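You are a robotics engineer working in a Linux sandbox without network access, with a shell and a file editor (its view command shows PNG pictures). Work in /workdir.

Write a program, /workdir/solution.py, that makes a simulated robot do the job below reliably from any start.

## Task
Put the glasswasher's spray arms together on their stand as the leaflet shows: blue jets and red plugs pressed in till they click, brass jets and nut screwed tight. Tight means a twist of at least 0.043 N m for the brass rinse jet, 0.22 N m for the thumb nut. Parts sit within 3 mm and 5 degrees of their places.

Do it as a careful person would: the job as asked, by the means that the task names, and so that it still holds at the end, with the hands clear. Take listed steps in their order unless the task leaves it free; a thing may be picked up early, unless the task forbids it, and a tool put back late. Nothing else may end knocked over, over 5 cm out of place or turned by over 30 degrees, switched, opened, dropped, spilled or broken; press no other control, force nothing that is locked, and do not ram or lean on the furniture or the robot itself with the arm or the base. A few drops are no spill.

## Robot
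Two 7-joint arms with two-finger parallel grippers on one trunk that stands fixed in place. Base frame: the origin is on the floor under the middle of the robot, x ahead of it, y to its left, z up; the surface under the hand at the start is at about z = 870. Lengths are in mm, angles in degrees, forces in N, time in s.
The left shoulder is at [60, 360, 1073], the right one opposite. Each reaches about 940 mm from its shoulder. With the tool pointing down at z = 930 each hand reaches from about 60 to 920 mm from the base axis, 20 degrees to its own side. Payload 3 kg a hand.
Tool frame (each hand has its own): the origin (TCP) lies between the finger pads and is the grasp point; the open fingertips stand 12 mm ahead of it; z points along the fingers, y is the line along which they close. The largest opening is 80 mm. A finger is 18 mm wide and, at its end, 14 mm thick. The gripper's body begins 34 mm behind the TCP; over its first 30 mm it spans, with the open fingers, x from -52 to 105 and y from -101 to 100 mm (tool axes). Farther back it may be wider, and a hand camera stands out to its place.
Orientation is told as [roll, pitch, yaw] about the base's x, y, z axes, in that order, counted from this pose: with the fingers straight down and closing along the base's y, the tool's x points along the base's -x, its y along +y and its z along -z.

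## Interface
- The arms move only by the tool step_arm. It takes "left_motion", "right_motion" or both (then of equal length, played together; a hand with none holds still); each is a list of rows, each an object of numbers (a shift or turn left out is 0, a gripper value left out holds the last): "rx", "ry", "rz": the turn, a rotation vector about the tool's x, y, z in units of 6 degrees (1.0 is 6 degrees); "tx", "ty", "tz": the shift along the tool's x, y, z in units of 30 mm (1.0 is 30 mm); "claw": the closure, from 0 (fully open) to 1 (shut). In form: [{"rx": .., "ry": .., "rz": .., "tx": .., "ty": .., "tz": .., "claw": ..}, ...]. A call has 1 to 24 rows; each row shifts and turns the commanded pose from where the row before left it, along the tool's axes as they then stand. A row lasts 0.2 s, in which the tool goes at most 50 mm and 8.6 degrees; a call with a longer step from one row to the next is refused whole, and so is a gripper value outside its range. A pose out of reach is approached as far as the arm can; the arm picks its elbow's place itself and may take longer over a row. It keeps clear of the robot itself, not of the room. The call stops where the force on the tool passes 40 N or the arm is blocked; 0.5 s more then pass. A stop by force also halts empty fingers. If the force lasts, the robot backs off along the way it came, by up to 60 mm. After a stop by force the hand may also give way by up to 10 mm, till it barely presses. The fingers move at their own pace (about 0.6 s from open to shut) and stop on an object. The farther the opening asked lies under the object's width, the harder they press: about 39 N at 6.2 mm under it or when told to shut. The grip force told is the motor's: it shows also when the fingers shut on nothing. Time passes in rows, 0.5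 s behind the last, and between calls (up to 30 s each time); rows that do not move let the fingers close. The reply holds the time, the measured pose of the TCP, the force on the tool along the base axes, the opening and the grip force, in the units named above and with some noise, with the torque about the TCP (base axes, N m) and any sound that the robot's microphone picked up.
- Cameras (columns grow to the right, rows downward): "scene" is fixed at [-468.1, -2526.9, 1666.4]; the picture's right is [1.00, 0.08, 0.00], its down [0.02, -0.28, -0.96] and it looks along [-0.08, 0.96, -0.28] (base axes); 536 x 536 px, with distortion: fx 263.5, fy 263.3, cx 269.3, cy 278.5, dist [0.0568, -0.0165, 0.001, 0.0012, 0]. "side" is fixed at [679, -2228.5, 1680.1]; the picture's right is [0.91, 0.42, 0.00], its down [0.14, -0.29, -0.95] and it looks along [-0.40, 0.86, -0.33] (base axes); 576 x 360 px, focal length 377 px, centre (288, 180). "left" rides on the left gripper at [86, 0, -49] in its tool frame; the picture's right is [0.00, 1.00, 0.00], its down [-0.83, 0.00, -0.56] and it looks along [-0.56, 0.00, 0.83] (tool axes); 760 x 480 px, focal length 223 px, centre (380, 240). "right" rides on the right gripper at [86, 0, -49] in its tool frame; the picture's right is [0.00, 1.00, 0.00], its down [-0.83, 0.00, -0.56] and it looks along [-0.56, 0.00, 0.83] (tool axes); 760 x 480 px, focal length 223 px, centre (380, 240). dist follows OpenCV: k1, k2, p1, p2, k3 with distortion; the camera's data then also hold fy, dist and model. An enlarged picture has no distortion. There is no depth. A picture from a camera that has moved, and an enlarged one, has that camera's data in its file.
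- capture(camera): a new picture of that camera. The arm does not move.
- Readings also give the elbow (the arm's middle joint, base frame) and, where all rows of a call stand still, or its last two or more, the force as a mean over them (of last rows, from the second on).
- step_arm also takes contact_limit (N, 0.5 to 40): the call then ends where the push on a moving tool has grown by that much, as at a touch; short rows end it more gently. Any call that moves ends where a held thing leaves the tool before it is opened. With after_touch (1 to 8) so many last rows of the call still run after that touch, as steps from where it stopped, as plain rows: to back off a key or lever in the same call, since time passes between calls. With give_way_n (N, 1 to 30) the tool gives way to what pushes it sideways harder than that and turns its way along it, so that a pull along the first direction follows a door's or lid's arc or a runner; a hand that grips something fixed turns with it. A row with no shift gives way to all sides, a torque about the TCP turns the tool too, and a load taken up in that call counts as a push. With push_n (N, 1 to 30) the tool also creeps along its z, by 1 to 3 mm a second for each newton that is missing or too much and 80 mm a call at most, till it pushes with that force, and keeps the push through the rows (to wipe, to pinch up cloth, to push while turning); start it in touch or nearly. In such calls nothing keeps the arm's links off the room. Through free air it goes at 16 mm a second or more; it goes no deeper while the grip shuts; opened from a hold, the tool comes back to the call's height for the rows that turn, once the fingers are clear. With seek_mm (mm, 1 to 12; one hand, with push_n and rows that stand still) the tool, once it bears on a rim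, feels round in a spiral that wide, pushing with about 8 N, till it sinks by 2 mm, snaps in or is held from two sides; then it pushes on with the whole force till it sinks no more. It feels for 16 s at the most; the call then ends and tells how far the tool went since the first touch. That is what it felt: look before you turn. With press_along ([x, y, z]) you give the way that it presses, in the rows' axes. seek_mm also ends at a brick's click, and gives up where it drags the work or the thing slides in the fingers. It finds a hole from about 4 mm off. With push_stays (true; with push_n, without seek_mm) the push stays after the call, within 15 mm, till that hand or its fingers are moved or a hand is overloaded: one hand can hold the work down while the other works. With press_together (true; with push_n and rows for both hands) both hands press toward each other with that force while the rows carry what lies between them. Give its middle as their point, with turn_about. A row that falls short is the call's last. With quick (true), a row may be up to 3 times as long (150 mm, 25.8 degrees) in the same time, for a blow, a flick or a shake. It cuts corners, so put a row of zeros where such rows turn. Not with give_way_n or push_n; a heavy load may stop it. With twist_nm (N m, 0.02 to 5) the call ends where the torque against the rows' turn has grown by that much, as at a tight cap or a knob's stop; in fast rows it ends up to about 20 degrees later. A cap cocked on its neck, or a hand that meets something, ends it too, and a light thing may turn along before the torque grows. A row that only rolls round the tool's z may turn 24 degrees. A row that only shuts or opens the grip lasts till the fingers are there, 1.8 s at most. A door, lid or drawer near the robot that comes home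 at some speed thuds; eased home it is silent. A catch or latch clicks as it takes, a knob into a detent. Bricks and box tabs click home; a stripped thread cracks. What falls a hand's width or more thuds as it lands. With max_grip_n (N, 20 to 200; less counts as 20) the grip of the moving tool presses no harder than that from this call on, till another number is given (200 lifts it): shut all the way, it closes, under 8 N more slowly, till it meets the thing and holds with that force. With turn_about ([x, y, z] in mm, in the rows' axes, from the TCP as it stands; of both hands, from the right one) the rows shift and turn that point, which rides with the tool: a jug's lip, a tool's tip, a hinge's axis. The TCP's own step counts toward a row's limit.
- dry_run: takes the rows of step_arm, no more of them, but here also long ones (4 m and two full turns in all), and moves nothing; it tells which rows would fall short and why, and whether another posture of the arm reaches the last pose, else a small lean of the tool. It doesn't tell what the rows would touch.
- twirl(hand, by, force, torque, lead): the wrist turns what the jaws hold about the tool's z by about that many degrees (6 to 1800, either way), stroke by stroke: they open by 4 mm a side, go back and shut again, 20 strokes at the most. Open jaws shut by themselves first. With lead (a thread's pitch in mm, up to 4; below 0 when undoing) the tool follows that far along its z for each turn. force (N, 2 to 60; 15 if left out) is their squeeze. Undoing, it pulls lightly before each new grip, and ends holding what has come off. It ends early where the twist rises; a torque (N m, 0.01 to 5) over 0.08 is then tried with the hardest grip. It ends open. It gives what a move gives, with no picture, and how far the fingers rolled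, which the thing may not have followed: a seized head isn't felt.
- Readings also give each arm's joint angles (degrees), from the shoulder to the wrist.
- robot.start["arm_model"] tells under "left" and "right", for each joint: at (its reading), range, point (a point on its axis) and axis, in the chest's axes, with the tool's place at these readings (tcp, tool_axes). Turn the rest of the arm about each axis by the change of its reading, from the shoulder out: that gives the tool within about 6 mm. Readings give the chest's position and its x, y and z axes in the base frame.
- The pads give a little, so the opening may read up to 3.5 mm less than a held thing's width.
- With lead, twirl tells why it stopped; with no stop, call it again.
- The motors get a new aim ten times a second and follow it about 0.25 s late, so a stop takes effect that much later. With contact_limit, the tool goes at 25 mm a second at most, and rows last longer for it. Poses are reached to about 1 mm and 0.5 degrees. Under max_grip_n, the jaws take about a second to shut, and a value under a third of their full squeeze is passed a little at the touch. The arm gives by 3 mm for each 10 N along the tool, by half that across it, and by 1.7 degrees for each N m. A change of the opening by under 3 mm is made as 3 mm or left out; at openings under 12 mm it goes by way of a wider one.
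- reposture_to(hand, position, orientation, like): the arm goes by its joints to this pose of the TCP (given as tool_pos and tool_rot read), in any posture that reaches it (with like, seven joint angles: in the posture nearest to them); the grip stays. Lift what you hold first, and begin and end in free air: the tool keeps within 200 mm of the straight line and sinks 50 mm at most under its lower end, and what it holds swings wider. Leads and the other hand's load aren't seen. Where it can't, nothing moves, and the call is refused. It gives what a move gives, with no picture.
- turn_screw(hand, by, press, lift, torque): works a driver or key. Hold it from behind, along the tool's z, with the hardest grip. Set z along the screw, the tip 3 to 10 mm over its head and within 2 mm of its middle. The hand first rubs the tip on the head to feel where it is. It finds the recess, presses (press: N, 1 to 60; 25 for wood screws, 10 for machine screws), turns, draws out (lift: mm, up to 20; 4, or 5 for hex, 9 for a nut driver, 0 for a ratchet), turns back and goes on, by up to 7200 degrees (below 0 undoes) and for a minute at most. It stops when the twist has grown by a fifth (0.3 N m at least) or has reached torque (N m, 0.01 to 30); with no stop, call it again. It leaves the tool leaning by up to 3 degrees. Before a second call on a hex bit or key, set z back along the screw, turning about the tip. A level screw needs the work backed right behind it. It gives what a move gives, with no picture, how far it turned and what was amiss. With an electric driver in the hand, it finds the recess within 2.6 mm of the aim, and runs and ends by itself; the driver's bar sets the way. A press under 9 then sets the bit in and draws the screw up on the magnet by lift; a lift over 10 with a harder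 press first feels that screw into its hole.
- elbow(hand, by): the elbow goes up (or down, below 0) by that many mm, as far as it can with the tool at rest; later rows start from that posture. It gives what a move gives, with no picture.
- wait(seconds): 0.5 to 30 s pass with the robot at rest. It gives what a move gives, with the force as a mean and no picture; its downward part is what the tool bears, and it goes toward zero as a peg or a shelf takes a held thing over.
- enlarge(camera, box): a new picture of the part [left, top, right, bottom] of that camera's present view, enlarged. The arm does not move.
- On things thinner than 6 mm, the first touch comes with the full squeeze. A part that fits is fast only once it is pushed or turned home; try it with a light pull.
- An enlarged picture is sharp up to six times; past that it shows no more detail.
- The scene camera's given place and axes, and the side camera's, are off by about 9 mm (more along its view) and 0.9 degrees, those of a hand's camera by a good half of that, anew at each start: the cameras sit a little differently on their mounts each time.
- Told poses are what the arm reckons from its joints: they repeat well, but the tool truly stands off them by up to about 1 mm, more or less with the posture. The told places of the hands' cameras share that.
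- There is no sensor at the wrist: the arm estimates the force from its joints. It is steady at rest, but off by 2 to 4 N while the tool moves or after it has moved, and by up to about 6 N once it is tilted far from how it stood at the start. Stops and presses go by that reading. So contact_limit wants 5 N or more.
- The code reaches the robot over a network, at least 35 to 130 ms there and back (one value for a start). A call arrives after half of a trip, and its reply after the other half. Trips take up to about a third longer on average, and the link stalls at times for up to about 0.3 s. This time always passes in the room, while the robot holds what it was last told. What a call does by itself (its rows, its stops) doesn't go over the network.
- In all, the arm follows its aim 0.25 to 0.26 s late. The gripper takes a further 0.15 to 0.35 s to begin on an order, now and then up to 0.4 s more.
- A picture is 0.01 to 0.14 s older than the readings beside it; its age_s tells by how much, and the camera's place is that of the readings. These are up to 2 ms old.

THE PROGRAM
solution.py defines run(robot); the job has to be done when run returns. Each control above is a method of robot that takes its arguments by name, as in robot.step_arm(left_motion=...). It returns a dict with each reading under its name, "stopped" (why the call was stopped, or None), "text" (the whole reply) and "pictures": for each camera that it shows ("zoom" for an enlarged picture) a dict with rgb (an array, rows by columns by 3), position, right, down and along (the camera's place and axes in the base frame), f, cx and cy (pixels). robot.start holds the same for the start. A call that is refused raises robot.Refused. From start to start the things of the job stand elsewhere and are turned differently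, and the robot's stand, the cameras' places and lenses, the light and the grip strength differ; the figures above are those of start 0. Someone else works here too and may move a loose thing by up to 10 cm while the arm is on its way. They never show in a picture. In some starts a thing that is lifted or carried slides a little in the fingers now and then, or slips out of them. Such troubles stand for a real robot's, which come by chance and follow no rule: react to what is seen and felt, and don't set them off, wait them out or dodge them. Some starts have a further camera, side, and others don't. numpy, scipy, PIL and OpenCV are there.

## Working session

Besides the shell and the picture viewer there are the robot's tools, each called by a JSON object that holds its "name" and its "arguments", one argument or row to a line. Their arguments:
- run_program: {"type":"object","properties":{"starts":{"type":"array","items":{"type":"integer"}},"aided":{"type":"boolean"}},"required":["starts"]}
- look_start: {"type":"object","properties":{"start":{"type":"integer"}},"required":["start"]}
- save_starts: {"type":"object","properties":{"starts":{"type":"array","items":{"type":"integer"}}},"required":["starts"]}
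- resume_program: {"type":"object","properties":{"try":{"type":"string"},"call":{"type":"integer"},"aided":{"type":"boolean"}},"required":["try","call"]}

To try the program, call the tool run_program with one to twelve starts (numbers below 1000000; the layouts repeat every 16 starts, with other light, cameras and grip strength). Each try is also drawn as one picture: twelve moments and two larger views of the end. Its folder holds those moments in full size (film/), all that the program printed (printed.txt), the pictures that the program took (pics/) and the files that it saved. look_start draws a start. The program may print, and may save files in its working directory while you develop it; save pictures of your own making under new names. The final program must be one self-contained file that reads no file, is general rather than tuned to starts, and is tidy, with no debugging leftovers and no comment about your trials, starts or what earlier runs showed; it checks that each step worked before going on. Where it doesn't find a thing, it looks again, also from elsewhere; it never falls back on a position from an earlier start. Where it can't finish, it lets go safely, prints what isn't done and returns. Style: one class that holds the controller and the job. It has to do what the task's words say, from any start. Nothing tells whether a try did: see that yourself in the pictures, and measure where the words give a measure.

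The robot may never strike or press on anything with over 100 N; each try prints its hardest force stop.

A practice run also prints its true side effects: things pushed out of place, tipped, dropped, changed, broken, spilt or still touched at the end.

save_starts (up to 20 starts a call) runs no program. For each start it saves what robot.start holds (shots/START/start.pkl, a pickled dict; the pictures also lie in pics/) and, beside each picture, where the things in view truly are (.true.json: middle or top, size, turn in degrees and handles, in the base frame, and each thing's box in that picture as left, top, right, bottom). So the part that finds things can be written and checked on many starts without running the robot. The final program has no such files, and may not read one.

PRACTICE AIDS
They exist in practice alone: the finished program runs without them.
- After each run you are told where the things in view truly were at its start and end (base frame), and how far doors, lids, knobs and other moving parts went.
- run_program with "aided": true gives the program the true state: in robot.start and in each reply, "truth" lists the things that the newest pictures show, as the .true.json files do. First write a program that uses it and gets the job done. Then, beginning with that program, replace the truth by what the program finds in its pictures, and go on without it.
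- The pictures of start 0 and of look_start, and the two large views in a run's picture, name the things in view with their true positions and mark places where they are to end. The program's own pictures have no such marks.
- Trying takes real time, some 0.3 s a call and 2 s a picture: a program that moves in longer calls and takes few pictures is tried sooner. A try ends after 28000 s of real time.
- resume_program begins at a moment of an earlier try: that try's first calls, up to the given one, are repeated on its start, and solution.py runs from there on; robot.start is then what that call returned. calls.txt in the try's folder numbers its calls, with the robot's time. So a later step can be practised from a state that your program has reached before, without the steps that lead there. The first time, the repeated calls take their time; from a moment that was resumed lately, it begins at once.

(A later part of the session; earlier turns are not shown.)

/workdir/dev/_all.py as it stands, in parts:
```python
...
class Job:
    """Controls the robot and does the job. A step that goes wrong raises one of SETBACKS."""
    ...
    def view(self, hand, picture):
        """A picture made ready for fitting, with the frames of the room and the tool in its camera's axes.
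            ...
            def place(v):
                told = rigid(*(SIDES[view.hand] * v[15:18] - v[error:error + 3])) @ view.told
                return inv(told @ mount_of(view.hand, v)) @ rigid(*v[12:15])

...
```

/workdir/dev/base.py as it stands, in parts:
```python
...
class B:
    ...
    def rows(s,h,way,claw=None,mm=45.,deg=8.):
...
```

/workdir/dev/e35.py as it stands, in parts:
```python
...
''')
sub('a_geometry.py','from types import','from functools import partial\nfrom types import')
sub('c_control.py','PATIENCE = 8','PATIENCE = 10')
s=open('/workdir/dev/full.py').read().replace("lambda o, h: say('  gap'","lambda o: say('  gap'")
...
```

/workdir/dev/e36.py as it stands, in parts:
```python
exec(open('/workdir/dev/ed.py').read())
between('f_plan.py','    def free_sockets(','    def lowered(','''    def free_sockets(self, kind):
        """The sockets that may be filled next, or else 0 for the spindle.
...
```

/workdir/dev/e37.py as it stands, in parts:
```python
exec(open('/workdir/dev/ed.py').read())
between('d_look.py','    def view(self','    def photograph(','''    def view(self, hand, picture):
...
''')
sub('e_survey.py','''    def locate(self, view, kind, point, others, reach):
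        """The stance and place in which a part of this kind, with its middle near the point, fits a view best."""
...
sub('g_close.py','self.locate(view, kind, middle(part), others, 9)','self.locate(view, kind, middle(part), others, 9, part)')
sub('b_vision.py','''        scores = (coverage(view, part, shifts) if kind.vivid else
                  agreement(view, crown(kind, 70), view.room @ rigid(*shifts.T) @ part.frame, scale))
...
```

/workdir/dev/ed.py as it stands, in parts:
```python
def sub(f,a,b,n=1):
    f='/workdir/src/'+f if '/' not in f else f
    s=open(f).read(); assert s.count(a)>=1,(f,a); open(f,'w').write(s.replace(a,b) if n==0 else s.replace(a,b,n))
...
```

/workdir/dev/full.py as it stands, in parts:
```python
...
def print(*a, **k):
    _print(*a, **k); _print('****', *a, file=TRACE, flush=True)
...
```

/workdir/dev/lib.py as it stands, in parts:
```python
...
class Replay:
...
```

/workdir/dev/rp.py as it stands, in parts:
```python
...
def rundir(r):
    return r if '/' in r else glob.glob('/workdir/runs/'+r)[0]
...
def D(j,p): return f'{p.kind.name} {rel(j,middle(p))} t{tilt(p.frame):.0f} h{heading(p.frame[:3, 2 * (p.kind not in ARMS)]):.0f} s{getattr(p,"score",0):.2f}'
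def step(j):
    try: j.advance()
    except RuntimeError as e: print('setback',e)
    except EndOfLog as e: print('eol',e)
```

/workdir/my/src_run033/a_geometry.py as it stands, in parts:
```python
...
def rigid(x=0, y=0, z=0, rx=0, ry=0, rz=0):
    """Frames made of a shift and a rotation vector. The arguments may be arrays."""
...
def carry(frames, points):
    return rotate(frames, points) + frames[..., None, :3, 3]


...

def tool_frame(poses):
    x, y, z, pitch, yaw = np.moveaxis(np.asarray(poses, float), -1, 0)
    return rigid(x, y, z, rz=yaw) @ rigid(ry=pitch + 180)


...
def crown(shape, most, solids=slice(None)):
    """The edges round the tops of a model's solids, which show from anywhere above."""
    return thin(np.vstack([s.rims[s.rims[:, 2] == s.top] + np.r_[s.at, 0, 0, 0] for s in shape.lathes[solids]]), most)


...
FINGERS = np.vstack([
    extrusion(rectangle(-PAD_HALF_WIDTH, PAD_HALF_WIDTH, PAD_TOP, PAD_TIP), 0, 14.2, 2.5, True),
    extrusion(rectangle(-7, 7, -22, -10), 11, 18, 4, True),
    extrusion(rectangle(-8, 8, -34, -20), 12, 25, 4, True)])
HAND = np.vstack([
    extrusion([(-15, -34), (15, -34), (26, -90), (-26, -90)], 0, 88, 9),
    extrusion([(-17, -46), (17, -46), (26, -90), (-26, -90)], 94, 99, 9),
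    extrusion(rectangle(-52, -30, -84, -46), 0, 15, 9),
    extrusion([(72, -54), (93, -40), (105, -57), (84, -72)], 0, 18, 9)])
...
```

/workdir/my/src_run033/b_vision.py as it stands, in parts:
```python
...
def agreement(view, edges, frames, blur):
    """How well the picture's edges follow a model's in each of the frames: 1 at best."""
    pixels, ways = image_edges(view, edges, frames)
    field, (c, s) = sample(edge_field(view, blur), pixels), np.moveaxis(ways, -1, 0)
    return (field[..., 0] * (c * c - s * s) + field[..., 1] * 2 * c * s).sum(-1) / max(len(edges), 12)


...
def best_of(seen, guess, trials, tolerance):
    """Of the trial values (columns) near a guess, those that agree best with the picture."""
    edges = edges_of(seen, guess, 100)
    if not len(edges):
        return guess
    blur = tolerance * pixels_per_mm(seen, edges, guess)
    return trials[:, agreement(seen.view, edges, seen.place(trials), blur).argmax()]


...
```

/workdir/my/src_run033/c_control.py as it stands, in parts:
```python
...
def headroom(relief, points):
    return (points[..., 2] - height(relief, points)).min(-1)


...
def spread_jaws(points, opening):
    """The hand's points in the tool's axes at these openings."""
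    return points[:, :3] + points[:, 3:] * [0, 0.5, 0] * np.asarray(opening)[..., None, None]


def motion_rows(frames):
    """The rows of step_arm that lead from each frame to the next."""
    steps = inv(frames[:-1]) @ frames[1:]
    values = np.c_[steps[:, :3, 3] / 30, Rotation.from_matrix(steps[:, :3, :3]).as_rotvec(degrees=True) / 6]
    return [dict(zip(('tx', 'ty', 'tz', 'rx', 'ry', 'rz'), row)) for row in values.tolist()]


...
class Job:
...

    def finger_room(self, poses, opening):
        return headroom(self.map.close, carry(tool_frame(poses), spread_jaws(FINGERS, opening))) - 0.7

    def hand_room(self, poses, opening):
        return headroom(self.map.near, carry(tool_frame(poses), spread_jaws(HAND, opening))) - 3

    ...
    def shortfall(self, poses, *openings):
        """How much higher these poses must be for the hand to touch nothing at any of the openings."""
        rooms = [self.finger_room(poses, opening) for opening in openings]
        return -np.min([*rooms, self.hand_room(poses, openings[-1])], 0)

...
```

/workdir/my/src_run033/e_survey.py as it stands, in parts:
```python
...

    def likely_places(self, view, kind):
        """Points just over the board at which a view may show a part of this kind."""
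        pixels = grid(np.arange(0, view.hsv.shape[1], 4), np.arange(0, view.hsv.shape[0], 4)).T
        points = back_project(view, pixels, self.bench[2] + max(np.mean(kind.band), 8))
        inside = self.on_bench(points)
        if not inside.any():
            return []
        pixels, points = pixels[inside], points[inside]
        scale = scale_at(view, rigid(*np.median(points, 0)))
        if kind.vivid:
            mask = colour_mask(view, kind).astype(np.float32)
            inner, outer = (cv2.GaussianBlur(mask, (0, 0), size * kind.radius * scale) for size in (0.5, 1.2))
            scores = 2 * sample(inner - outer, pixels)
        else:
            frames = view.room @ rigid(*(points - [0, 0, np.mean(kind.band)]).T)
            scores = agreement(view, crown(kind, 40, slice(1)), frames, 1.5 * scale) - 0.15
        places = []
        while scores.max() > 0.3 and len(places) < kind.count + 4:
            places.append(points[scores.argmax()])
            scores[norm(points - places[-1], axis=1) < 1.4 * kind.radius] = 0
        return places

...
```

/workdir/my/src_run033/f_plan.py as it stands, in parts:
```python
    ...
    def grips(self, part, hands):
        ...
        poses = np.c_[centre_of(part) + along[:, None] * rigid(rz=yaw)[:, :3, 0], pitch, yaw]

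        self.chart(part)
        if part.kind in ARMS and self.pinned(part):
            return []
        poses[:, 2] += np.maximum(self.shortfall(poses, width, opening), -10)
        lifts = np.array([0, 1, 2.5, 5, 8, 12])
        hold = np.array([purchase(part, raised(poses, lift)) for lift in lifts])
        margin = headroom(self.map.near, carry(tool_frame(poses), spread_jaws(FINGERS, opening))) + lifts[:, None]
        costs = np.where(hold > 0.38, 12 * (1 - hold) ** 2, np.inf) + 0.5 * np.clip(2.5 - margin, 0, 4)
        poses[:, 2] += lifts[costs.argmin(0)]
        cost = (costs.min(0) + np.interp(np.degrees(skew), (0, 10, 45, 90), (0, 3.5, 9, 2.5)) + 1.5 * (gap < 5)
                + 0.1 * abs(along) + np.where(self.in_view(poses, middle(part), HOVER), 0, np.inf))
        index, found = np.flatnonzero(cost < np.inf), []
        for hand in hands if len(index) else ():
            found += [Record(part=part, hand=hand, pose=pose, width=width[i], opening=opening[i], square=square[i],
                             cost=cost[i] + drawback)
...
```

```bash
cd /workdir; cat src/h_act.py
```

```text
    # ------------------------------------------------------------ handling the parts

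    def rise(self, hand, distance):
        """Go straight up. After a push the first try falls short by what the arm gave."""
        goal = raised(self.pose(hand), distance)
        for _ in range(2):
            if self.pose(hand)[2] < goal[2] - 3:
                stopped = self.glide(hand, goal, step=20)['stopped']
                if stopped:
                    raise RuntimeError(f'the {hand} hand was stopped: {stopped}')

    def lower(self, hand, goal, feel, push=8):
        """Come straight down to a pose, feeling the last of the way. Gives how far short the hand stopped."""
        self.move(hand, raised(goal, max(self.pose(hand)[2] - goal[2], feel)), raised(goal, feel))
        self.glide(hand, goal, step=np.clip(feel / 8, 1.5, 4), contact_limit=push)
        return self.pose(hand)[2] - goal[2]

    def back_off(self, hand, trouble):
        """Rise from the work and report the trouble."""
        self.rise(hand, HOVER)
        raise RuntimeError(trouble)

    def pick(self, grip):
        """Look at a part from over the grip, settle the grip on what shows, and lift the part."""
        hand, name = grip.hand, grip.part.kind.name
        self.set_jaws(hand, grip.opening)
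        for _ in range(3):
            first = grip.pose
            self.travel(hand, raised(first, HOVER))
            grip = self.choose_grip([self.look_at_loose(hand, grip.part)], grip.onwards, [hand], first)
            if grip is None:
                raise RuntimeError(f'the {name} lies otherwise than it seemed')
            if norm(grip.pose - first) < 12:
                break
        else:
            self.travel(hand, raised(grip.pose, HOVER))
        if abs(self.opening(hand) - grip.opening) > 1:
            self.set_jaws(hand, grip.opening + 7)
            self.set_jaws(hand, grip.opening)
        if self.lower(hand, grip.pose, 20) > 3:
            self.back_off(hand, f'the fingers met something beside the {name}')
        self.set_jaws(hand, 0)
        width = self.opening(hand) + PAD_GIVE
        if width < 0.65 * grip.width:
            self.set_jaws(hand, grip.opening)
            self.back_off(hand, f'the fingers missed the {name}')
        self.held = gripped(changed(grip, pose=self.pose(hand), width=width,
                                    square=grip.square and abs(width - grip.width) < 2))
        self.replace(grip.part)
        self.lifted.append(grip.part.kind)
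        self.rise(hand, 25)

    def let_go(self, part):
        """Open the fingers round the held part, which is then known as given, and rise from it."""
        hand, width = self.held.hand, self.held.width
        self.set_jaws(hand, width + RELEASE)
        self.held = None
        self.replace(None, part)
        self.rise(hand, HOVER)

    def put_down(self):
        """Lay the held part on the free table."""
        self.look_at_held()
        held, plan = self.held, self.staging(self.held)
        if plan is None:
            raise RuntimeError(f'there is no place to put the {held.kind.name} down')
        held.socket = None
        self.travel(held.hand, raised(plan.pose, 25))
        self.lower(held.hand, plan.pose, 14)
        self.let_go(changed(held, frame=plan.frame, stagings=held.stagings + 1))

    def put_down_here(self):
        """Let the held part go on whatever it meets straight under the hand."""
        held, pose = self.held, self.pose(self.held.hand)
        self.glide(held.hand, raised(pose, self.bench[2] + TABLE_TOP + PAD_TIP - pose[2]), step=4, contact_limit=8)
        self.let_go(changed(held, frame=self.tool(held.hand) @ held.frame))

    def put_in(self, plan):
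        """Line the held part up with its seat by sight, lower it there and let it go."""
        held, hand, kind = self.held, self.held.hand, self.held.kind
        held.socket, held.misses = plan.socket, held.misses + 1
        entry = (kind.stem if kind.arm else STAND.top - kind.seat) - (kind.proud - 1)
        hover = raised(plan.pose, entry - plan.lack + 16)
        eye = (tool_frame(hover) @ CAMERA_MOUNT)[2, 3] - self.seat(kind, plan.socket)[2, 3]
        self.travel(hand, raised(hover, max(EYE_HEIGHT - eye, 0)))
        aim = self.look_at_seat(hand, kind, plan.socket)[1][:3, 3] + [0, 0, kind.proud - 1]
        self.chart()
        if eye < EYE_HEIGHT - 10:
            self.move(hand, hover)
        if not self.look_at_held():
            raise RuntimeError(f'the {kind.name} does not sit well between the fingers')
        (goal,), (lack,) = self.lowered(held, aim, upright_pitch(held), plan.pose[4:])
        if lack > kind.slack + 2.6 or norm(goal - plan.pose) > 15:
            raise RuntimeError(f'the {kind.name} has shifted between the fingers')
        glance = self.glance_at_arm() if kind.arm is NARROW_ARM else None
        if self.lower(hand, raised(goal, -min(lack, 1)), entry - lack + 5, 9) > 3.5:
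            self.back_off(hand, f'the {kind.name} did not go in')
        if glance and self.socket_slipped(glance):
            self.back_off(hand, f'the {kind.arm.name} spun away under the {kind.name}')
        self.pending = self.as_placed(held, 0)
        self.let_go(self.pending)

    def as_placed(self, held, misses):
        """The record of a held part once it has been let go over its seat."""
        turn = heading((self.tool(held.hand) @ held.frame)[:3, 0])
        frame = rigid(*self.seat(held.kind, held.socket)[:3, 3] + [0, 0, held.kind.proud], rz=turn)
        return changed(held, model=head_of(held.kind), frame=frame, fitted=True, fast=False, filled=[],
                       misses=misses)

    def press(self, hand, pose):
        """Push on a jet or plug with the shut fingers, harder and harder, till it clicks. Tells whether it did."""
        self.set_jaws(hand, 0)
        for push in (22, 28, 34):
            self.move(hand, raised(pose, 10), raised(pose, 3))
            reply = self.glide(hand, raised(pose, -38), step=2, contact_limit=push)
            self.rise(hand, pose[2] + 10 - self.pose(hand)[2])
            if 'snap' in str(reply.get('heard')):
                return True
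        return False

    def screw(self, hand, pose, kind):
        """Turn a jet or the nut till the twist rises, and try that again. Tells whether it is tight."""
        if self.lower(hand, pose, 12) > 3:
            self.back_off(hand, f'the fingers met something beside the {kind.name}')
        tight = 0
        for _ in range(8):
            before = self.joints(hand)[6]
            reply = self.command('twirl', hand=hand, by=1800, **kind.twist)
            self.yaws[hand] += SIDES[hand] * (self.joints(hand)[6] - before)
            tight = tight + 1 if 'twist' in str(reply['stopped']) else 0
            if tight == 2 or reply['stopped'] and not tight:
                break
        return tight == 2

    def secure(self):
        """Press or screw home the part that was put in its place, if it takes that, and see that it is home."""
        part, kind = self.pending, self.pending.kind
        if kind.proud or part.misses:
            plan = self.station(part)
            if plan is None:
                raise RuntimeError(f'the {kind.name} is out of reach')
            part.hand = plan.hand
            self.set_jaws(part.hand, 2 * kind.radius + 9)
            self.travel(part.hand, raised(plan.pose, 25))
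        hand, gap = part.hand, self.measure_gap()
        if kind.proud and not part.fast:
            level = kind.band[0] + 0.6 if kind.twist else kind.lathes[0].top
            pose = np.r_[position(part) + [0, 0, level + PAD_TIP], plan.pose[3:]]
            part.fast = self.screw(hand, pose, kind) if kind.twist else self.press(hand, pose)
            self.move(hand, raised(np.r_[pose[:3], self.pose(hand)[3:]], 25))
            self.travel(hand, raised(pose, 25))
            gap = self.measure_gap()
        if gap > (2 if part.fast or not kind.proud else 0.5) or kind.twist and not part.fast:
            part.fast = False
            raise RuntimeError(f'the {kind.name} is not home')
        self.tick_off()

    def tick_off(self):
        """Count the part that was put in its place as home."""
        part, self.pending = self.pending, None
        self.done.append(part.kind)
        if part.socket:
            arm = self.mounted(part.kind.arm)
            arm.model, arm.filled = with_insert(arm.model, part.kind, part.socket), [*arm.filled, part.socket]
            self.replace(part)

    def turn_arm(self, plan):
        """Turn a mounted arm on the spindle, with the fingers astride its bar."""
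        arm, hand = plan.arm, plan.hand
        self.set_jaws(hand, plan.width + 10)
        self.travel(hand, raised(plan.arc[0], 30))
        if self.lower(hand, plan.arc[0], 24) > 3:
            self.back_off(hand, f'the fingers met the {arm.kind.name}')
        self.set_jaws(hand, plan.width + 1)
        self.move(hand, *plan.arc[1:], contact_limit=12)
        self.set_jaws(hand, plan.width + 10)
        arm.frame = rigid(*position(arm), rz=heading(arm.frame[:3, 0]) + plan.arc[-1, 4] - plan.arc[0, 4])
        self.chart()
        self.rise(hand, HOVER)

    def turn_to(self, kind, goal):
        """The shortest turn that brings an arm to a heading; none if it is not on the stand yet."""
        return wrap(goal - heading(self.mounted(kind).frame[:3, 0]), 180) if kind in self.done else 0

    def arrange(self, wide, narrow, tolerance):
        """Turn the mounted arms to these headings. The wide one can be reached only while they cross."""
        for _ in range(12):
            self.inspect()
            turn = self.turn_to(WIDE_ARM, wide)
            if abs(turn) > tolerance:
                step = np.clip(turn, -50, 50)
                plan = self.swing(WIDE_ARM, step) or self.swing(
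                    NARROW_ARM, self.turn_to(NARROW_ARM, wide - turn + step / 2 + 90))
            elif abs(self.turn_to(NARROW_ARM, narrow)) > tolerance:
                plan = self.swing(NARROW_ARM, self.turn_to(NARROW_ARM, narrow))
            else:
                return
            if plan is None:
                raise RuntimeError('the arms cannot be turned')
            self.turn_arm(plan)
        raise RuntimeError('the arms do not stay as they are turned')

    # ------------------------------------------------------------ the course of the work

    def next_kind(self):
        return next((kind for kind in LEAFLET_ORDER if self.done.count(kind) < kind.count), None)

    def advance(self):
        """Take the next step that the state of the work calls for."""
        kind = self.next_kind()
        if self.map is None:
            self.find_stand()
            self.chart()
        elif not self.calibrated:
            self.calibrate()
            self.calibrated = True
            self.survey(LEAFLET_ORDER, tuple(SIDES))
        elif self.pending:
            self.secure()
        elif self.held:
            plan = (self.held.kind is kind and self.held.misses < 3 and not self.turned_away(kind)
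                    and self.placing(self.held, 1.2))
            if plan:
                self.put_in(plan)
            else:
                self.put_down()
        elif kind:
            self.fetch(kind)
        else:
            self.arrange(WORK_HEADING, WORK_HEADING - 90, 0.7)
            self.finished = True

    def turned_away(self, kind):
        return kind.arm is not None and abs(self.turn_to(kind.arm, WORK_HEADING)) > 15

    def fetch(self, kind):
        """Pick up a part of this kind. What the arms are about to cover is laid aside first."""
        if kind is WIDE_ARM or self.turned_away(kind):
            grip = self.choose_grip(self.in_the_way(), [self.staging])
            if grip:
                return self.pick(grip)
            if kind.arm:
                self.arrange(WORK_HEADING, WORK_HEADING, 6)
        grip = self.choose_grip(self.loose(kind), [self.placing, self.staging])
        if grip:
            return self.pick(grip)
        if WIDE_ARM in self.done:
            self.uncover(kind)
        raise RuntimeError(f'no {kind.name} was to be ' + ('reached' if self.loose(kind) else 'seen'))

    def uncover(self, kind):
        """Turn the arms away from a part that has come to lie under them, or from where it may lie hidden."""
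        turns = [turn for turn in WORK_HEADING + np.array([45, -45, 90, 25, -25, 0])
                 if abs(self.turn_to(WIDE_ARM, turn)) > 12]
        turn = min(turns, key=lambda turn: min((self.hindrance(part, turn) for part in self.loose(kind)), default=0)
                   + 0.03 * abs(turn - WORK_HEADING))
        self.arrange(turn, turn, 6)

    def recover(self):
        """After a setback, see what is still in the jaws or in its place, and look for what is not."""
        hands = sorted(SIDES, key=lambda hand: -norm(self.pose(hand) - self.rest_pose(hand)))
        self.dead_ends.append(self.pose(hands[0]))
        if self.pending:
            self.pending.misses += 1
            if self.pending.misses > 2 and self.pending.fast:
                self.tick_off()
            elif self.pending.misses > 2:
                self.replace(self.pending)
                self.pending = None
        if self.held and self.opening(self.held.hand) < self.held.width - 6:
            lost, self.held = self.held, None
            spot = self.pose(lost.hand)[:2]
            if lost.socket is not None and norm(spot - self.seat(lost.kind, lost.socket)[:2, 3]) < 40:
                self.pending = self.as_placed(lost, 2)
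                self.replace(None, self.pending)
        if self.calibrated and (not self.held or self.held.kind.arm):
            self.inspect()
        missing = [kind for kind in LEAFLET_ORDER if len(self.loose(kind)) < self.to_find(kind)]
        if self.calibrated and missing and not self.held:
            self.survey(missing, hands)

    def work(self):
        """Go on step by step till all is done, or till the setbacks at one part become too many."""
        setbacks, troubled = {}, False
        while not self.finished and setbacks.get(len(self.done), 0) < PATIENCE:
            try:
                if troubled and self.map:
                    troubled = False
                    self.recover()
                self.advance()
            except SETBACKS as trouble:
                print(f'Setback: {trouble}.')
                setbacks[len(self.done)], troubled = setbacks.get(len(self.done), 0) + 1, True

    def withdraw(self):
        """Put down what is still held and take both hands away."""
        def attempt(step, *arguments):
            try:
                step(*arguments)
            except SETBACKS as trouble:
                print(f'While withdrawing: {trouble}.')

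        for way in (self.put_down, self.put_down_here):
            if self.held:
                attempt(way)
        for hand in SIDES if self.map else ():
            attempt(self.rest, hand)

    def run(self):
        self.work()
        self.withdraw()
        left = [f'{kind.count - self.done.count(kind)} x {kind.name}' for kind in LEAFLET_ORDER
                if self.done.count(kind) < kind.count]
        print('The spray arms are assembled.' if self.finished else
              'Not done: ' + ', '.join([*left, 'setting the arms crosswise']) + '.')


def run(robot):
    Job(robot).run()
```

```bash
cd /workdir; cat dev/u43.py; echo -----; cat dev/rp.py; echo -----; cat dev/ed.py; echo ----; cat dev/u33.py; echo ----; cat dev/mk2.sh; cat dev/full.py; ls runs | tail -30; du -sh runs; df -h /workdir | tail -1
```

```text
exec(open('/workdir/dev/rp.py').read())
import resource,tracemalloc,collections
def rss(): return resource.getrusage(resource.RUSAGE_SELF).ru_maxrss//1024
print('after import',rss())
j=load('033_start48',55); print('after load',rss())
tracemalloc.start()
t=time.time(); w=j.in_the_way(); print('in_the_way',len(w),tracemalloc.get_traced_memory()[1]>>20,rss(),time.time()-t); tracemalloc.reset_peak()
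t=time.time(); g=j.choose_grip(w,[j.staging]); print('choose',tracemalloc.get_traced_memory()[1]>>20,rss(),time.time()-t)
-----
exec(open('/workdir/dev/lib.py').read())
class _U(pickle.Unpickler):
    def persistent_load(s, name): return next(k for k in LEAFLET_ORDER if k.name == name)
def snaps(d):
    out=[]
    with open(d+'/snaps.pkl','rb') as f:
        while True:
            try: out.append(_U(f).load())
            except EOFError: return out
def rundir(r):
    return r if '/' in r else glob.glob('/workdir/runs/'+r)[0]
def old_state(j,rp):
    k=Job(rp); rows={'left':[], 'right':[]}
    for nm,a,r in rp.log[1:]:
        if nm=='refused': continue
        k.readings.update({x:v for x,v in r.items() if x!='pictures'})
        if nm=='enlarge': T=k.tool(a['camera']); rows[a['camera']].append((T, np.array(r['pictures']['zoom']['position'])-(T@CAMERA_MOUNT)[:3,3]))
    for h in rows:
        x=np.linalg.lstsq(np.vstack([np.c_[np.eye(3),T[:3,:3]] for T,e in rows[h]]),np.concatenate([e for T,e in rows[h]]),rcond=None)[0]
        j.offsets[h]=x[:3]; j.mounts[h]=rigid(*x[3:])@CAMERA_MOUNT@j.mounts[h]
def load(d,n,last=True):
    """Job at the latest snapshot at or before call n."""
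    d=rundir(d); rp=Replay(d)
    if 'left' not in rp.start.get('pictures',{}):
        first=decode(pickle.load(open(sorted(glob.glob('/workdir/runs/*_'+d.split('_')[-1]+'/log.pkl'))[0],'rb'))[2]); rp.start={**first,**rp.start,'pictures':first['pictures']}
    j=Job(rp)
    c=[s for s in snaps(d) if s[0]<=n]
    m=c[-1][0]; st=c[-1][1] if last else [s for s in c if s[0]==m][0][1]
    vars(j).update(st); rp.n=m
    if 'offsets' not in st: old_state(j,rp)
    for nm,a,r in rp.log[1:m+1]:
        if nm!='refused': j.readings.update({k:v for k,v in r.items() if k!='pictures'})
    if j.stand is not None: j.chart()
    return j
def at(j,n):
    """Readings as they were after call n."""
    for nm,a,r in j.robot.log[1:n+1]:
        if nm!='refused': j.readings.update({k:v for k,v in r.items() if k!='pictures'})
    j.robot.n=n
def view_at(j,n):
    at(j,n); nm,a,r=j.robot.log[n]; assert nm=='enlarge',nm
    return j.view(a['camera'],decode(r)['pictures']['zoom'])
def draw(view,axes,part,others,im=None,col=(0,255,255),r=10):
    seen=sighting(view,part.model,lambda v: axes@part.frame,others); return overlay(seen,0,im,col,r)
SHOTS=[]
_refit0=refit
def spy():
    global refit
    def refit(view,axes,part,others,*a,**k):
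        o=_refit0(view,axes,part,others,*a,**k)
        im=draw(view,axes,part,others,None,(0,0,255),8); im=draw(view,axes,o,others,im)
        im=np.ascontiguousarray(im[::-1,::-1]); cv2.putText(im,f'{o.score:.2f}',(5,25),0,0.8,(255,255,255),2); SHOTS.append(im[::-1,::-1])
        return o
def rel(j,p): return np.r_[np.array(p[:3])-j.stand,p[3:]].round(1).tolist()
def D(j,p): return f'{p.kind.name} {rel(j,middle(p))} t{tilt(p.frame):.0f} h{heading(p.frame[:3, 2 * (p.kind not in ARMS)]):.0f} s{getattr(p,"score",0):.2f}'
def step(j):
    try: j.advance()
    except RuntimeError as e: print('setback',e)
    except EndOfLog as e: print('eol',e)
-----
def sub(f,a,b,n=1):
    f='/workdir/src/'+f if '/' not in f else f
    s=open(f).read(); assert s.count(a)>=1,(f,a); open(f,'w').write(s.replace(a,b) if n==0 else s.replace(a,b,n))
def between(f,a,b,new):
    f='/workdir/src/'+f if '/' not in f else f
    s=open(f).read(); i=s.index(a); k=s.index(b,i) if b else len(s); open(f,'w').write(s[:i]+new+s[k:])
----
# re-does the close looks at jets and compares with what the run saw
exec(open('/workdir/dev/rp.py').read())
import re
ims=[]; N=0
for run in sys.argv[1:]:
    tr=open(rundir(run)+'/trace.txt').read(); rp=Replay(rundir(run)); S=snaps(rundir(run))
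    for m in re.finditer(r'PICK (blue|brass) jet \[(.*?)\] t(\d+) h(-?\d+).*\n\[(\d+) \d+s\]   seen \S+ jet \[(.*?)\] t(\d+) h(-?\d+) s(\S+)',tr):
        n=int(m[5]); j=Job(rp); vars(j).update([s for s in S if s[0]<n][-1][1]); kind=BLUE_JET if m[1]=='blue' else BRASS_JET
        part=min(j.loose(kind),key=lambda p: norm(middle(p)-j.stand-np.array(eval(m[2])))); j.chart()
        v=view_at(j,n); f=j.locate(v,kind,middle(part),j.scenery(v,part),9,part); N+=1
        old=leaning([int(m[7])],[int(m[8])])[0][:3,2]
        if dot(old,f.frame[:3,2])<0.97 or f.score<0.9*float(m[9]):
            print(run,n,'prior',D(j,part),'| old t',m[7],'h',m[8],m[9],'| new',D(j,f),flush=True)
            c=project(v,carry(v.room,middle(f)[None]))[0]; s=scale_at(v,f.frame)
            ims.append(cv2.resize(cv2.getRectSubPix(draw(v,v.room,f,[],r=14),(int(34*s),int(34*s)),tuple(map(float,c))),(220,220)))
print(N)
if ims: tile(ims,6)
----
cd /workdir; cat src/[a-z]_*.py dev/rec.py dev/$1.py > solution.py; python -m py_compile solution.py && wc -l solution.py
T0 = time.time()
_print = print
TRACE = None
RESUME = None
TWEAK = ''
def print(*a, **k):
    _print(*a, **k); _print('****', *a, file=TRACE, flush=True)
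def watch(j):
    def rel(p): return np.r_[np.array(p[:3]) - j.stand, p[3:]].round(1).tolist()
    def say(*a): _print(f"[{j.robot.n} {j.readings['time_s']:.0f}s]", *a, file=TRACE, flush=True)
    def wrap_method(name, before=None, after=None):
        f = getattr(j, name)
        def g(*a, **k):
            if before: before(*a, **k)
            o = f(*a, **k)
            if after: after(o, *a, **k)
            return o
        setattr(j, name, g)
    D = lambda p: f'{p.kind.name} {rel(middle(p))} t{tilt(p.frame):.0f} h{heading(p.frame[:3, 2 * (p.kind not in ARMS)]):.0f} s{p.score:.2f}'
    wrap_method('pick', lambda g: say('PICK', D(g.part), g.hand, rel(g.pose), f'o{g.opening:.0f} c{g.cost:.0f}'), lambda o, g: say('  got', rel(j.pose(g.hand)), f'w{j.held.width:.1f}', j.held.square))
    wrap_method('look_at_loose', None, lambda o, *a: say('  seen', D(o)))
    H = lambda: f'{position(j.held).round(1).tolist()} p{upright_pitch(j.held):.1f} y{np.degrees(j.held.frame[1, 2]):.1f}'
    def held_before(): j._h = H()
    wrap_method('look_at_held', held_before, lambda o: say('  held', j._h, '->', H(), f's{LAST[0]:.2f}'))
    wrap_method('put_in', lambda p: say('IN', p.socket, rel(p.pose), f'lack{p.lack:.1f}'))
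    wrap_method('put_down', lambda: say('DOWN'))
    wrap_method('look_at_seat', None, lambda o, h, k, s: say('  seat', rel(o[1][:3, 3]), f't{tilt(o[1]):.1f} h{heading(o[1][:3, 0]):.1f} s{LAST[0]:.2f}'))
    wrap_method('lower', None, lambda o, h, g, *a: say('  lower', f'{o:.1f}', np.round(j.pose(h) - g, 1)[:2].tolist(), j.readings[h + '_force'], 'STOP' if j.readings['stopped'] else ''))
    wrap_method('measure_gap', None, lambda o: say('  gap', f'{o:.2f} t{tilt(j.pending.frame):.1f} s{LAST[0]:.2f}'))
    wrap_method('press', None, lambda o, *a: say('  press', a[0], o))
    wrap_method('screw', None, lambda o, *a: say('  screw', a[0], o))
    wrap_method('turn_arm', lambda p: say('TURN', p.arm.kind.name, p.hand, rel(p.arc[0]), '->', rel(p.arc[-1])))
    wrap_method('uncover', lambda k: say('UNCOVER', k.name, [D(p) for p in j.loose(k)]))
    wrap_method('in_the_way', None, lambda o: say('in the way', [D(p) for p in o]))
    wrap_method('inspect', None, lambda o: say('  inspect', (j.stand - j.bench).round(1), [f'{heading(j.mounted(k).frame[:3, 0]):.1f}/{tilt(j.mounted(k).frame):.1f}' for k in ARMS if k in j.done], f's{LAST[0]:.2f}'))
    wrap_method('survey', None, lambda o, *a: say('SURVEY', j.stand.round(1), 'missing', [k.name for k in LEAFLET_ORDER if len(j.loose(k)) < j.to_find(k)]))
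    wrap_method('glance_at_arm', None, lambda o: say('  glance', f'h{heading(o.frame[:3, 0]):.2f} t{tilt(o.frame):.1f} s{o.score:.2f}'))
    wrap_method('unwind', lambda h: say('  unwind', h))
    def cmd(o, name, **k):
        if name == 'twirl': say('  twirl', o.get('fingers rolled'), o.get('strokes'), o['stopped'], o.get('heard', ''))
        elif o.get('heard') and 'snap' not in str(o['heard']) or o.get('stopped') and 'contact_limit' not in k: say('  !!', name, o.get('heard'), o.get('stopped'))
    wrap_method('command', None, cmd)
    def snap(*a):
        pickle.dump((j.robot.n, {k: v for k, v in vars(j).items() if k in STATE}), SNAPS); SNAPS.flush()
    wrap_method('advance', snap)
STATE = 'yaws offsets mounts whites bench stand leaflet calibrated finished parts held pending done lifted dead_ends phantoms'.split()
LAST = [0]; _refit = refit; _track = track
def track(*a, **k):
    o = _track(*a, **k); LAST[0] = o.score; return o
def refit(*a, **k):
    o = _refit(*a, **k); LAST[0] = o.score; return o
class _P(pickle.Pickler):
    def persistent_id(s, o):
        return next((k.name for k in LEAFLET_ORDER if k is o), None) if isinstance(o, Record) else None
def run(robot):
    global SNAPS, TRACE
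    TRACE = open('trace.txt', 'w')
    SNAPS = open('snaps.pkl', 'wb')
    import io
    def dump(o, f):
        if f is SNAPS: _P(f).dump(o)
        else: _dump(o, f)
    _dump = pickle.dump; pickle.dump = dump
    rec = Recorder(robot)
    if RESUME:
        import base64, zlib
        class U(pickle.Unpickler):
            def persistent_load(s, name): return next(k for k in LEAFLET_ORDER if k.name == name)
        start, readings, state = U(io.BytesIO(zlib.decompress(base64.b64decode(RESUME)))).load()
        for p in start['pictures'].values(): p['rgb'] = np.full((480, 760, 3), 100, np.uint8)
        rec.start = start; j = Job(rec); vars(j).update(state); j.readings.update(readings); j.readings.update(robot.start)
        for p in j.parts:
            if not hasattr(p, 'fast'): p.fast = False
            if p.fitted and p.kind in ARMS:
                p.model = p.kind
                for s in p.filled: p.model = with_insert(p.model, next(k for k in LEAFLET_ORDER if k.arm is p.kind and abs(s) in k.radii), s)
        j.chart(); exec(TWEAK)
    else: j = Job(rec)
    watch(j)
    try: j.run()
    except Exception: traceback.print_exc(file=__import__('sys').stdout)
    print('time', j.readings['time_s'], 'real', round(time.time() - T0), 'calls', j.robot.n)
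029_start35
029_start36
029_start37
029_start38
029_start39
030_start10
030_start11
030_start8
030_start9
031_start40
031_start41
031_start42
031_start43
031_start44
031_start45
031_start46
031_start47
032_start0
033_start48
033_start49
033_start50
033_start51
033_start52
033_start53
033_start54
033_start55
033_start56
033_start57
033_start58
033_start59
19G	runs
/dev/vda        252G   21G   61G  26% /
```

```bash
cd /workdir; export OMP_NUM_THREADS=1; cat > /tmp/e.py <<'EOF'
exec(open('/workdir/dev/ed.py').read())
sub('a_geometry.py','''def tool_frame(poses):''','''def in_batches(function, *arrays):
    """Apply a function to a few rows of the arrays at a time, which saves memory."""
    return np.concatenate([function(*(rows[first:first + 200] for rows in arrays))
                           for first in range(0, len(arrays[0]), 200)])


def tool_frame(poses):''')
sub('b_vision.py','''    return trials[:, agreement(seen.view, edges, seen.place(trials), blur).argmax()]''',
'''    return trials[:, in_batches(lambda frames: agreement(seen.view, edges, frames, blur), seen.place(trials)).argmax()]''')
sub('e_survey.py','''            frames = view.room @ rigid(*(points - [0, 0, np.mean(kind.band)]).T)
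            scores = agreement(view, crown(kind, 40, slice(1)), frames, 1.5 * scale) - 0.15''',
'''            edges, frames = crown(kind, 40, slice(1)), view.room @ rigid(*(points - [0, 0, np.mean(kind.band)]).T)
            scores = in_batches(lambda some: agreement(view, edges, some, 1.5 * scale), frames) - 0.15''') if 'likely_places' in open('/workdir/src/e_survey.py').read() else None
sub('c_control.py','''def motion_rows(frames):''','''def clearance(relief, points, poses, opening):
    """How high the hand's points stay over a relief at each of these poses."""
    return in_batches(lambda frames, openings: headroom(relief, carry(frames, spread_jaws(points, openings))),
                      tool_frame(poses), np.broadcast_to(opening, len(poses)))


def motion_rows(frames):''')
sub('c_control.py','''    def finger_room(self, poses, opening):
        return headroom(self.map.close, carry(tool_frame(poses), spread_jaws(FINGERS, opening))) - 0.7

''','')
sub('c_control.py','''headroom(self.map.near, carry(tool_frame(poses), spread_jaws(HAND, opening))) - 3''','''clearance(self.map.near, HAND, poses, opening) - 3''')
sub('c_control.py','''[self.finger_room(poses, opening) for opening in openings]''','''[clearance(self.map.close, FINGERS, poses, opening) - 0.7 for opening in openings]''')
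sub('f_plan.py','''headroom(self.map.near, carry(tool_frame(poses), spread_jaws(FINGERS, opening))) + lifts''','''clearance(self.map.near, FINGERS, poses, opening) + lifts''')
EOF
python /tmp/e.py; grep -n "finger_room\|in_batches\|clearance" src/*.py; cat dev/lib.py | head -80; python dev/u43.py
```

```text
src/a_geometry.py:82:def in_batches(function, *arrays):
src/b_vision.py:144:    return trials[:, in_batches(lambda frames: agreement(seen.view, edges, frames, blur), seen.place(trials)).argmax()]
src/c_control.py:42:def clearance(relief, points, poses, opening):
src/c_control.py:44:    return in_batches(lambda frames, openings: headroom(relief, carry(frames, spread_jaws(points, openings))),
src/c_control.py:198:        return clearance(self.map.near, HAND, poses, opening) - 3
src/c_control.py:214:        rooms = [clearance(self.map.close, FINGERS, poses, opening) - 0.7 for opening in openings]
src/e_survey.py:23:            scores = in_batches(lambda some: agreement(view, edges, some, 1.5 * scale), frames) - 0.15
src/f_plan.py:24:        margin = clearance(self.map.near, FINGERS, poses, opening) + lifts[:, None]
import sys,pickle,glob,time,json
sys.path.insert(0,'/workdir/dev')
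_src=''.join(open(f).read() for f in sorted(glob.glob('/workdir/src/[a-z]_*.py')))
open('/workdir/dev/_all.py','w').write(_src)
exec(compile(_src,'/workdir/dev/_all.py','exec'))
np.set_printoptions(precision=2, suppress=True, linewidth=170)
def tile(ims,cols,sc=1,name='/workdir/my/v.png',flip=True):
    ims=[cv2.resize(np.ascontiguousarray(i[::-1,::-1] if flip else i),None,fx=sc,fy=sc,interpolation=cv2.INTER_AREA) for i in ims]
    while len(ims)%cols: ims.append(0*ims[0])
    cv2.imwrite(name,np.vstack([np.hstack(ims[i:i+cols]) for i in range(0,len(ims),cols)]))
def dots(im,uv,col=(0,255,255),r=10):
    for a in uv:
        if abs(a).max()<5000: cv2.circle(im,tuple(np.round(a*16).astype(int)),r,col,-1,cv2.LINE_AA,4)
    return im
def bgr(view): return np.ascontiguousarray(np.clip((view.soft/16)**2,0,255).astype(np.uint8)[:,:,::-1])
def overlay(seen,values,im=None,col=(0,255,255),r=10):
    im=bgr(seen.view) if im is None else im; e=edges_of(seen,values)
    return dots(im,image_edges(seen.view,e,seen.place(values))[0],col,r) if len(e) else im
def readlog(d):
    out=[]
    with open(d+'/log.pkl','rb') as f:
        while True:
            try: out.append(pickle.load(f))
            except EOFError: return out
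def decode(r):
    r=dict(r)
    if 'pictures' in r: r['pictures']={c:{**p,'rgb':cv2.imdecode(p['rgb'],1)} for c,p in r['pictures'].items()}
    return r
class EndOfLog(Exception): pass
class Replay:
    class Refused(Exception): pass
    def __init__(s,d): s.log=readlog(d); s.start=decode(s.log[0][2]); s.n=0
    def __getattr__(s,name):
        def call(**k):
            s.n+=1
            if s.n>=len(s.log): raise EndOfLog('end')
            nm,a,r=s.log[s.n]
            if nm=='refused': raise s.Refused(r['text'])
            if nm!=name: raise EndOfLog(f'diverged at {s.n}: {nm} vs {name}')
            return decode(r)
        return call
after import 97
after load 165
in_the_way 2 84 203 11.467605113983154
choose 84 203 2.303682327270508
```

```bash
cd /workdir; export OMP_NUM_THREADS=1; cat > dev/u44.py <<'EOF'
exec(open('/workdir/dev/rp.py').read())
import resource,tracemalloc
def rss(): return resource.getrusage(resource.RUSAGE_SELF).ru_maxrss//1024
rp=Replay(rundir(sys.argv[1])); print('after load',rss())
j=Job(rp); tracemalloc.start()
for i in range(int(sys.argv[2])):
    t=time.time(); step(j); print(i,rp.n,'peak',tracemalloc.get_traced_memory()[1]>>20,'rss',rss(),round(time.time()-t,1),flush=True); tracemalloc.reset_peak()
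for p in j.parts: print(D(j,p))
EOF
python dev/u44.py 033_start52 8
```

```text
after load 150
0 0 peak 56 rss 227 0.4
1 38 peak 188 rss 357 80.0
2 46 peak 102 rss 357 1.6
3 54 peak 85 rss 357 0.5
4 55 peak 74 rss 357 0.2
5 65 peak 109 rss 357 16.7
6 72 peak 85 rss 357 0.4
7 82 peak 106 rss 357 20.1
brass jet [76.0, -134.5, 7.5] t90 h112 s0.84
brass jet [202.2, -164.4, -0.4] t90 h-107 s0.84
blue jet [12.3, 361.4, -0.4] t90 h46 s0.81
narrow arm [135.3, -180.2, 8.2] t0 h90 s0.65
wide arm [135.3, 179.8, 11.2] t0 h90 s0.60
red plug [65.4, 299.9, 13.8] t2 h-133 s0.78
brass jet [38.2, -382.1, -0.5] t90 h-69 s0.72
brass jet [-39.6, -230.2, 7.6] t90 h-92 s0.71
blue jet [-55.6, 211.7, 7.6] t90 h-113 s0.66
blue jet [-18.8, 199.4, 7.6] t90 h52 s0.61
red plug [10.4, 299.9, 13.6] t0 h-130 s0.62
blue jet [-85.6, 190.4, 7.6] t90 h-171 s0.55
thumb nut [-82.2, -313.1, 12.7] t4 h-9 s0.40
green sleeve [5.3, -190.1, 11.3] t1 h-122 s0.68
washer [5.2, -250.4, 10.6] t0 h143 s0.83
white ring [-0.0, 0.0, 44.8] t0 h-119 s0.77
blue jet [-161.4, 3.5, -0.5] t90 h44 s0.75
```

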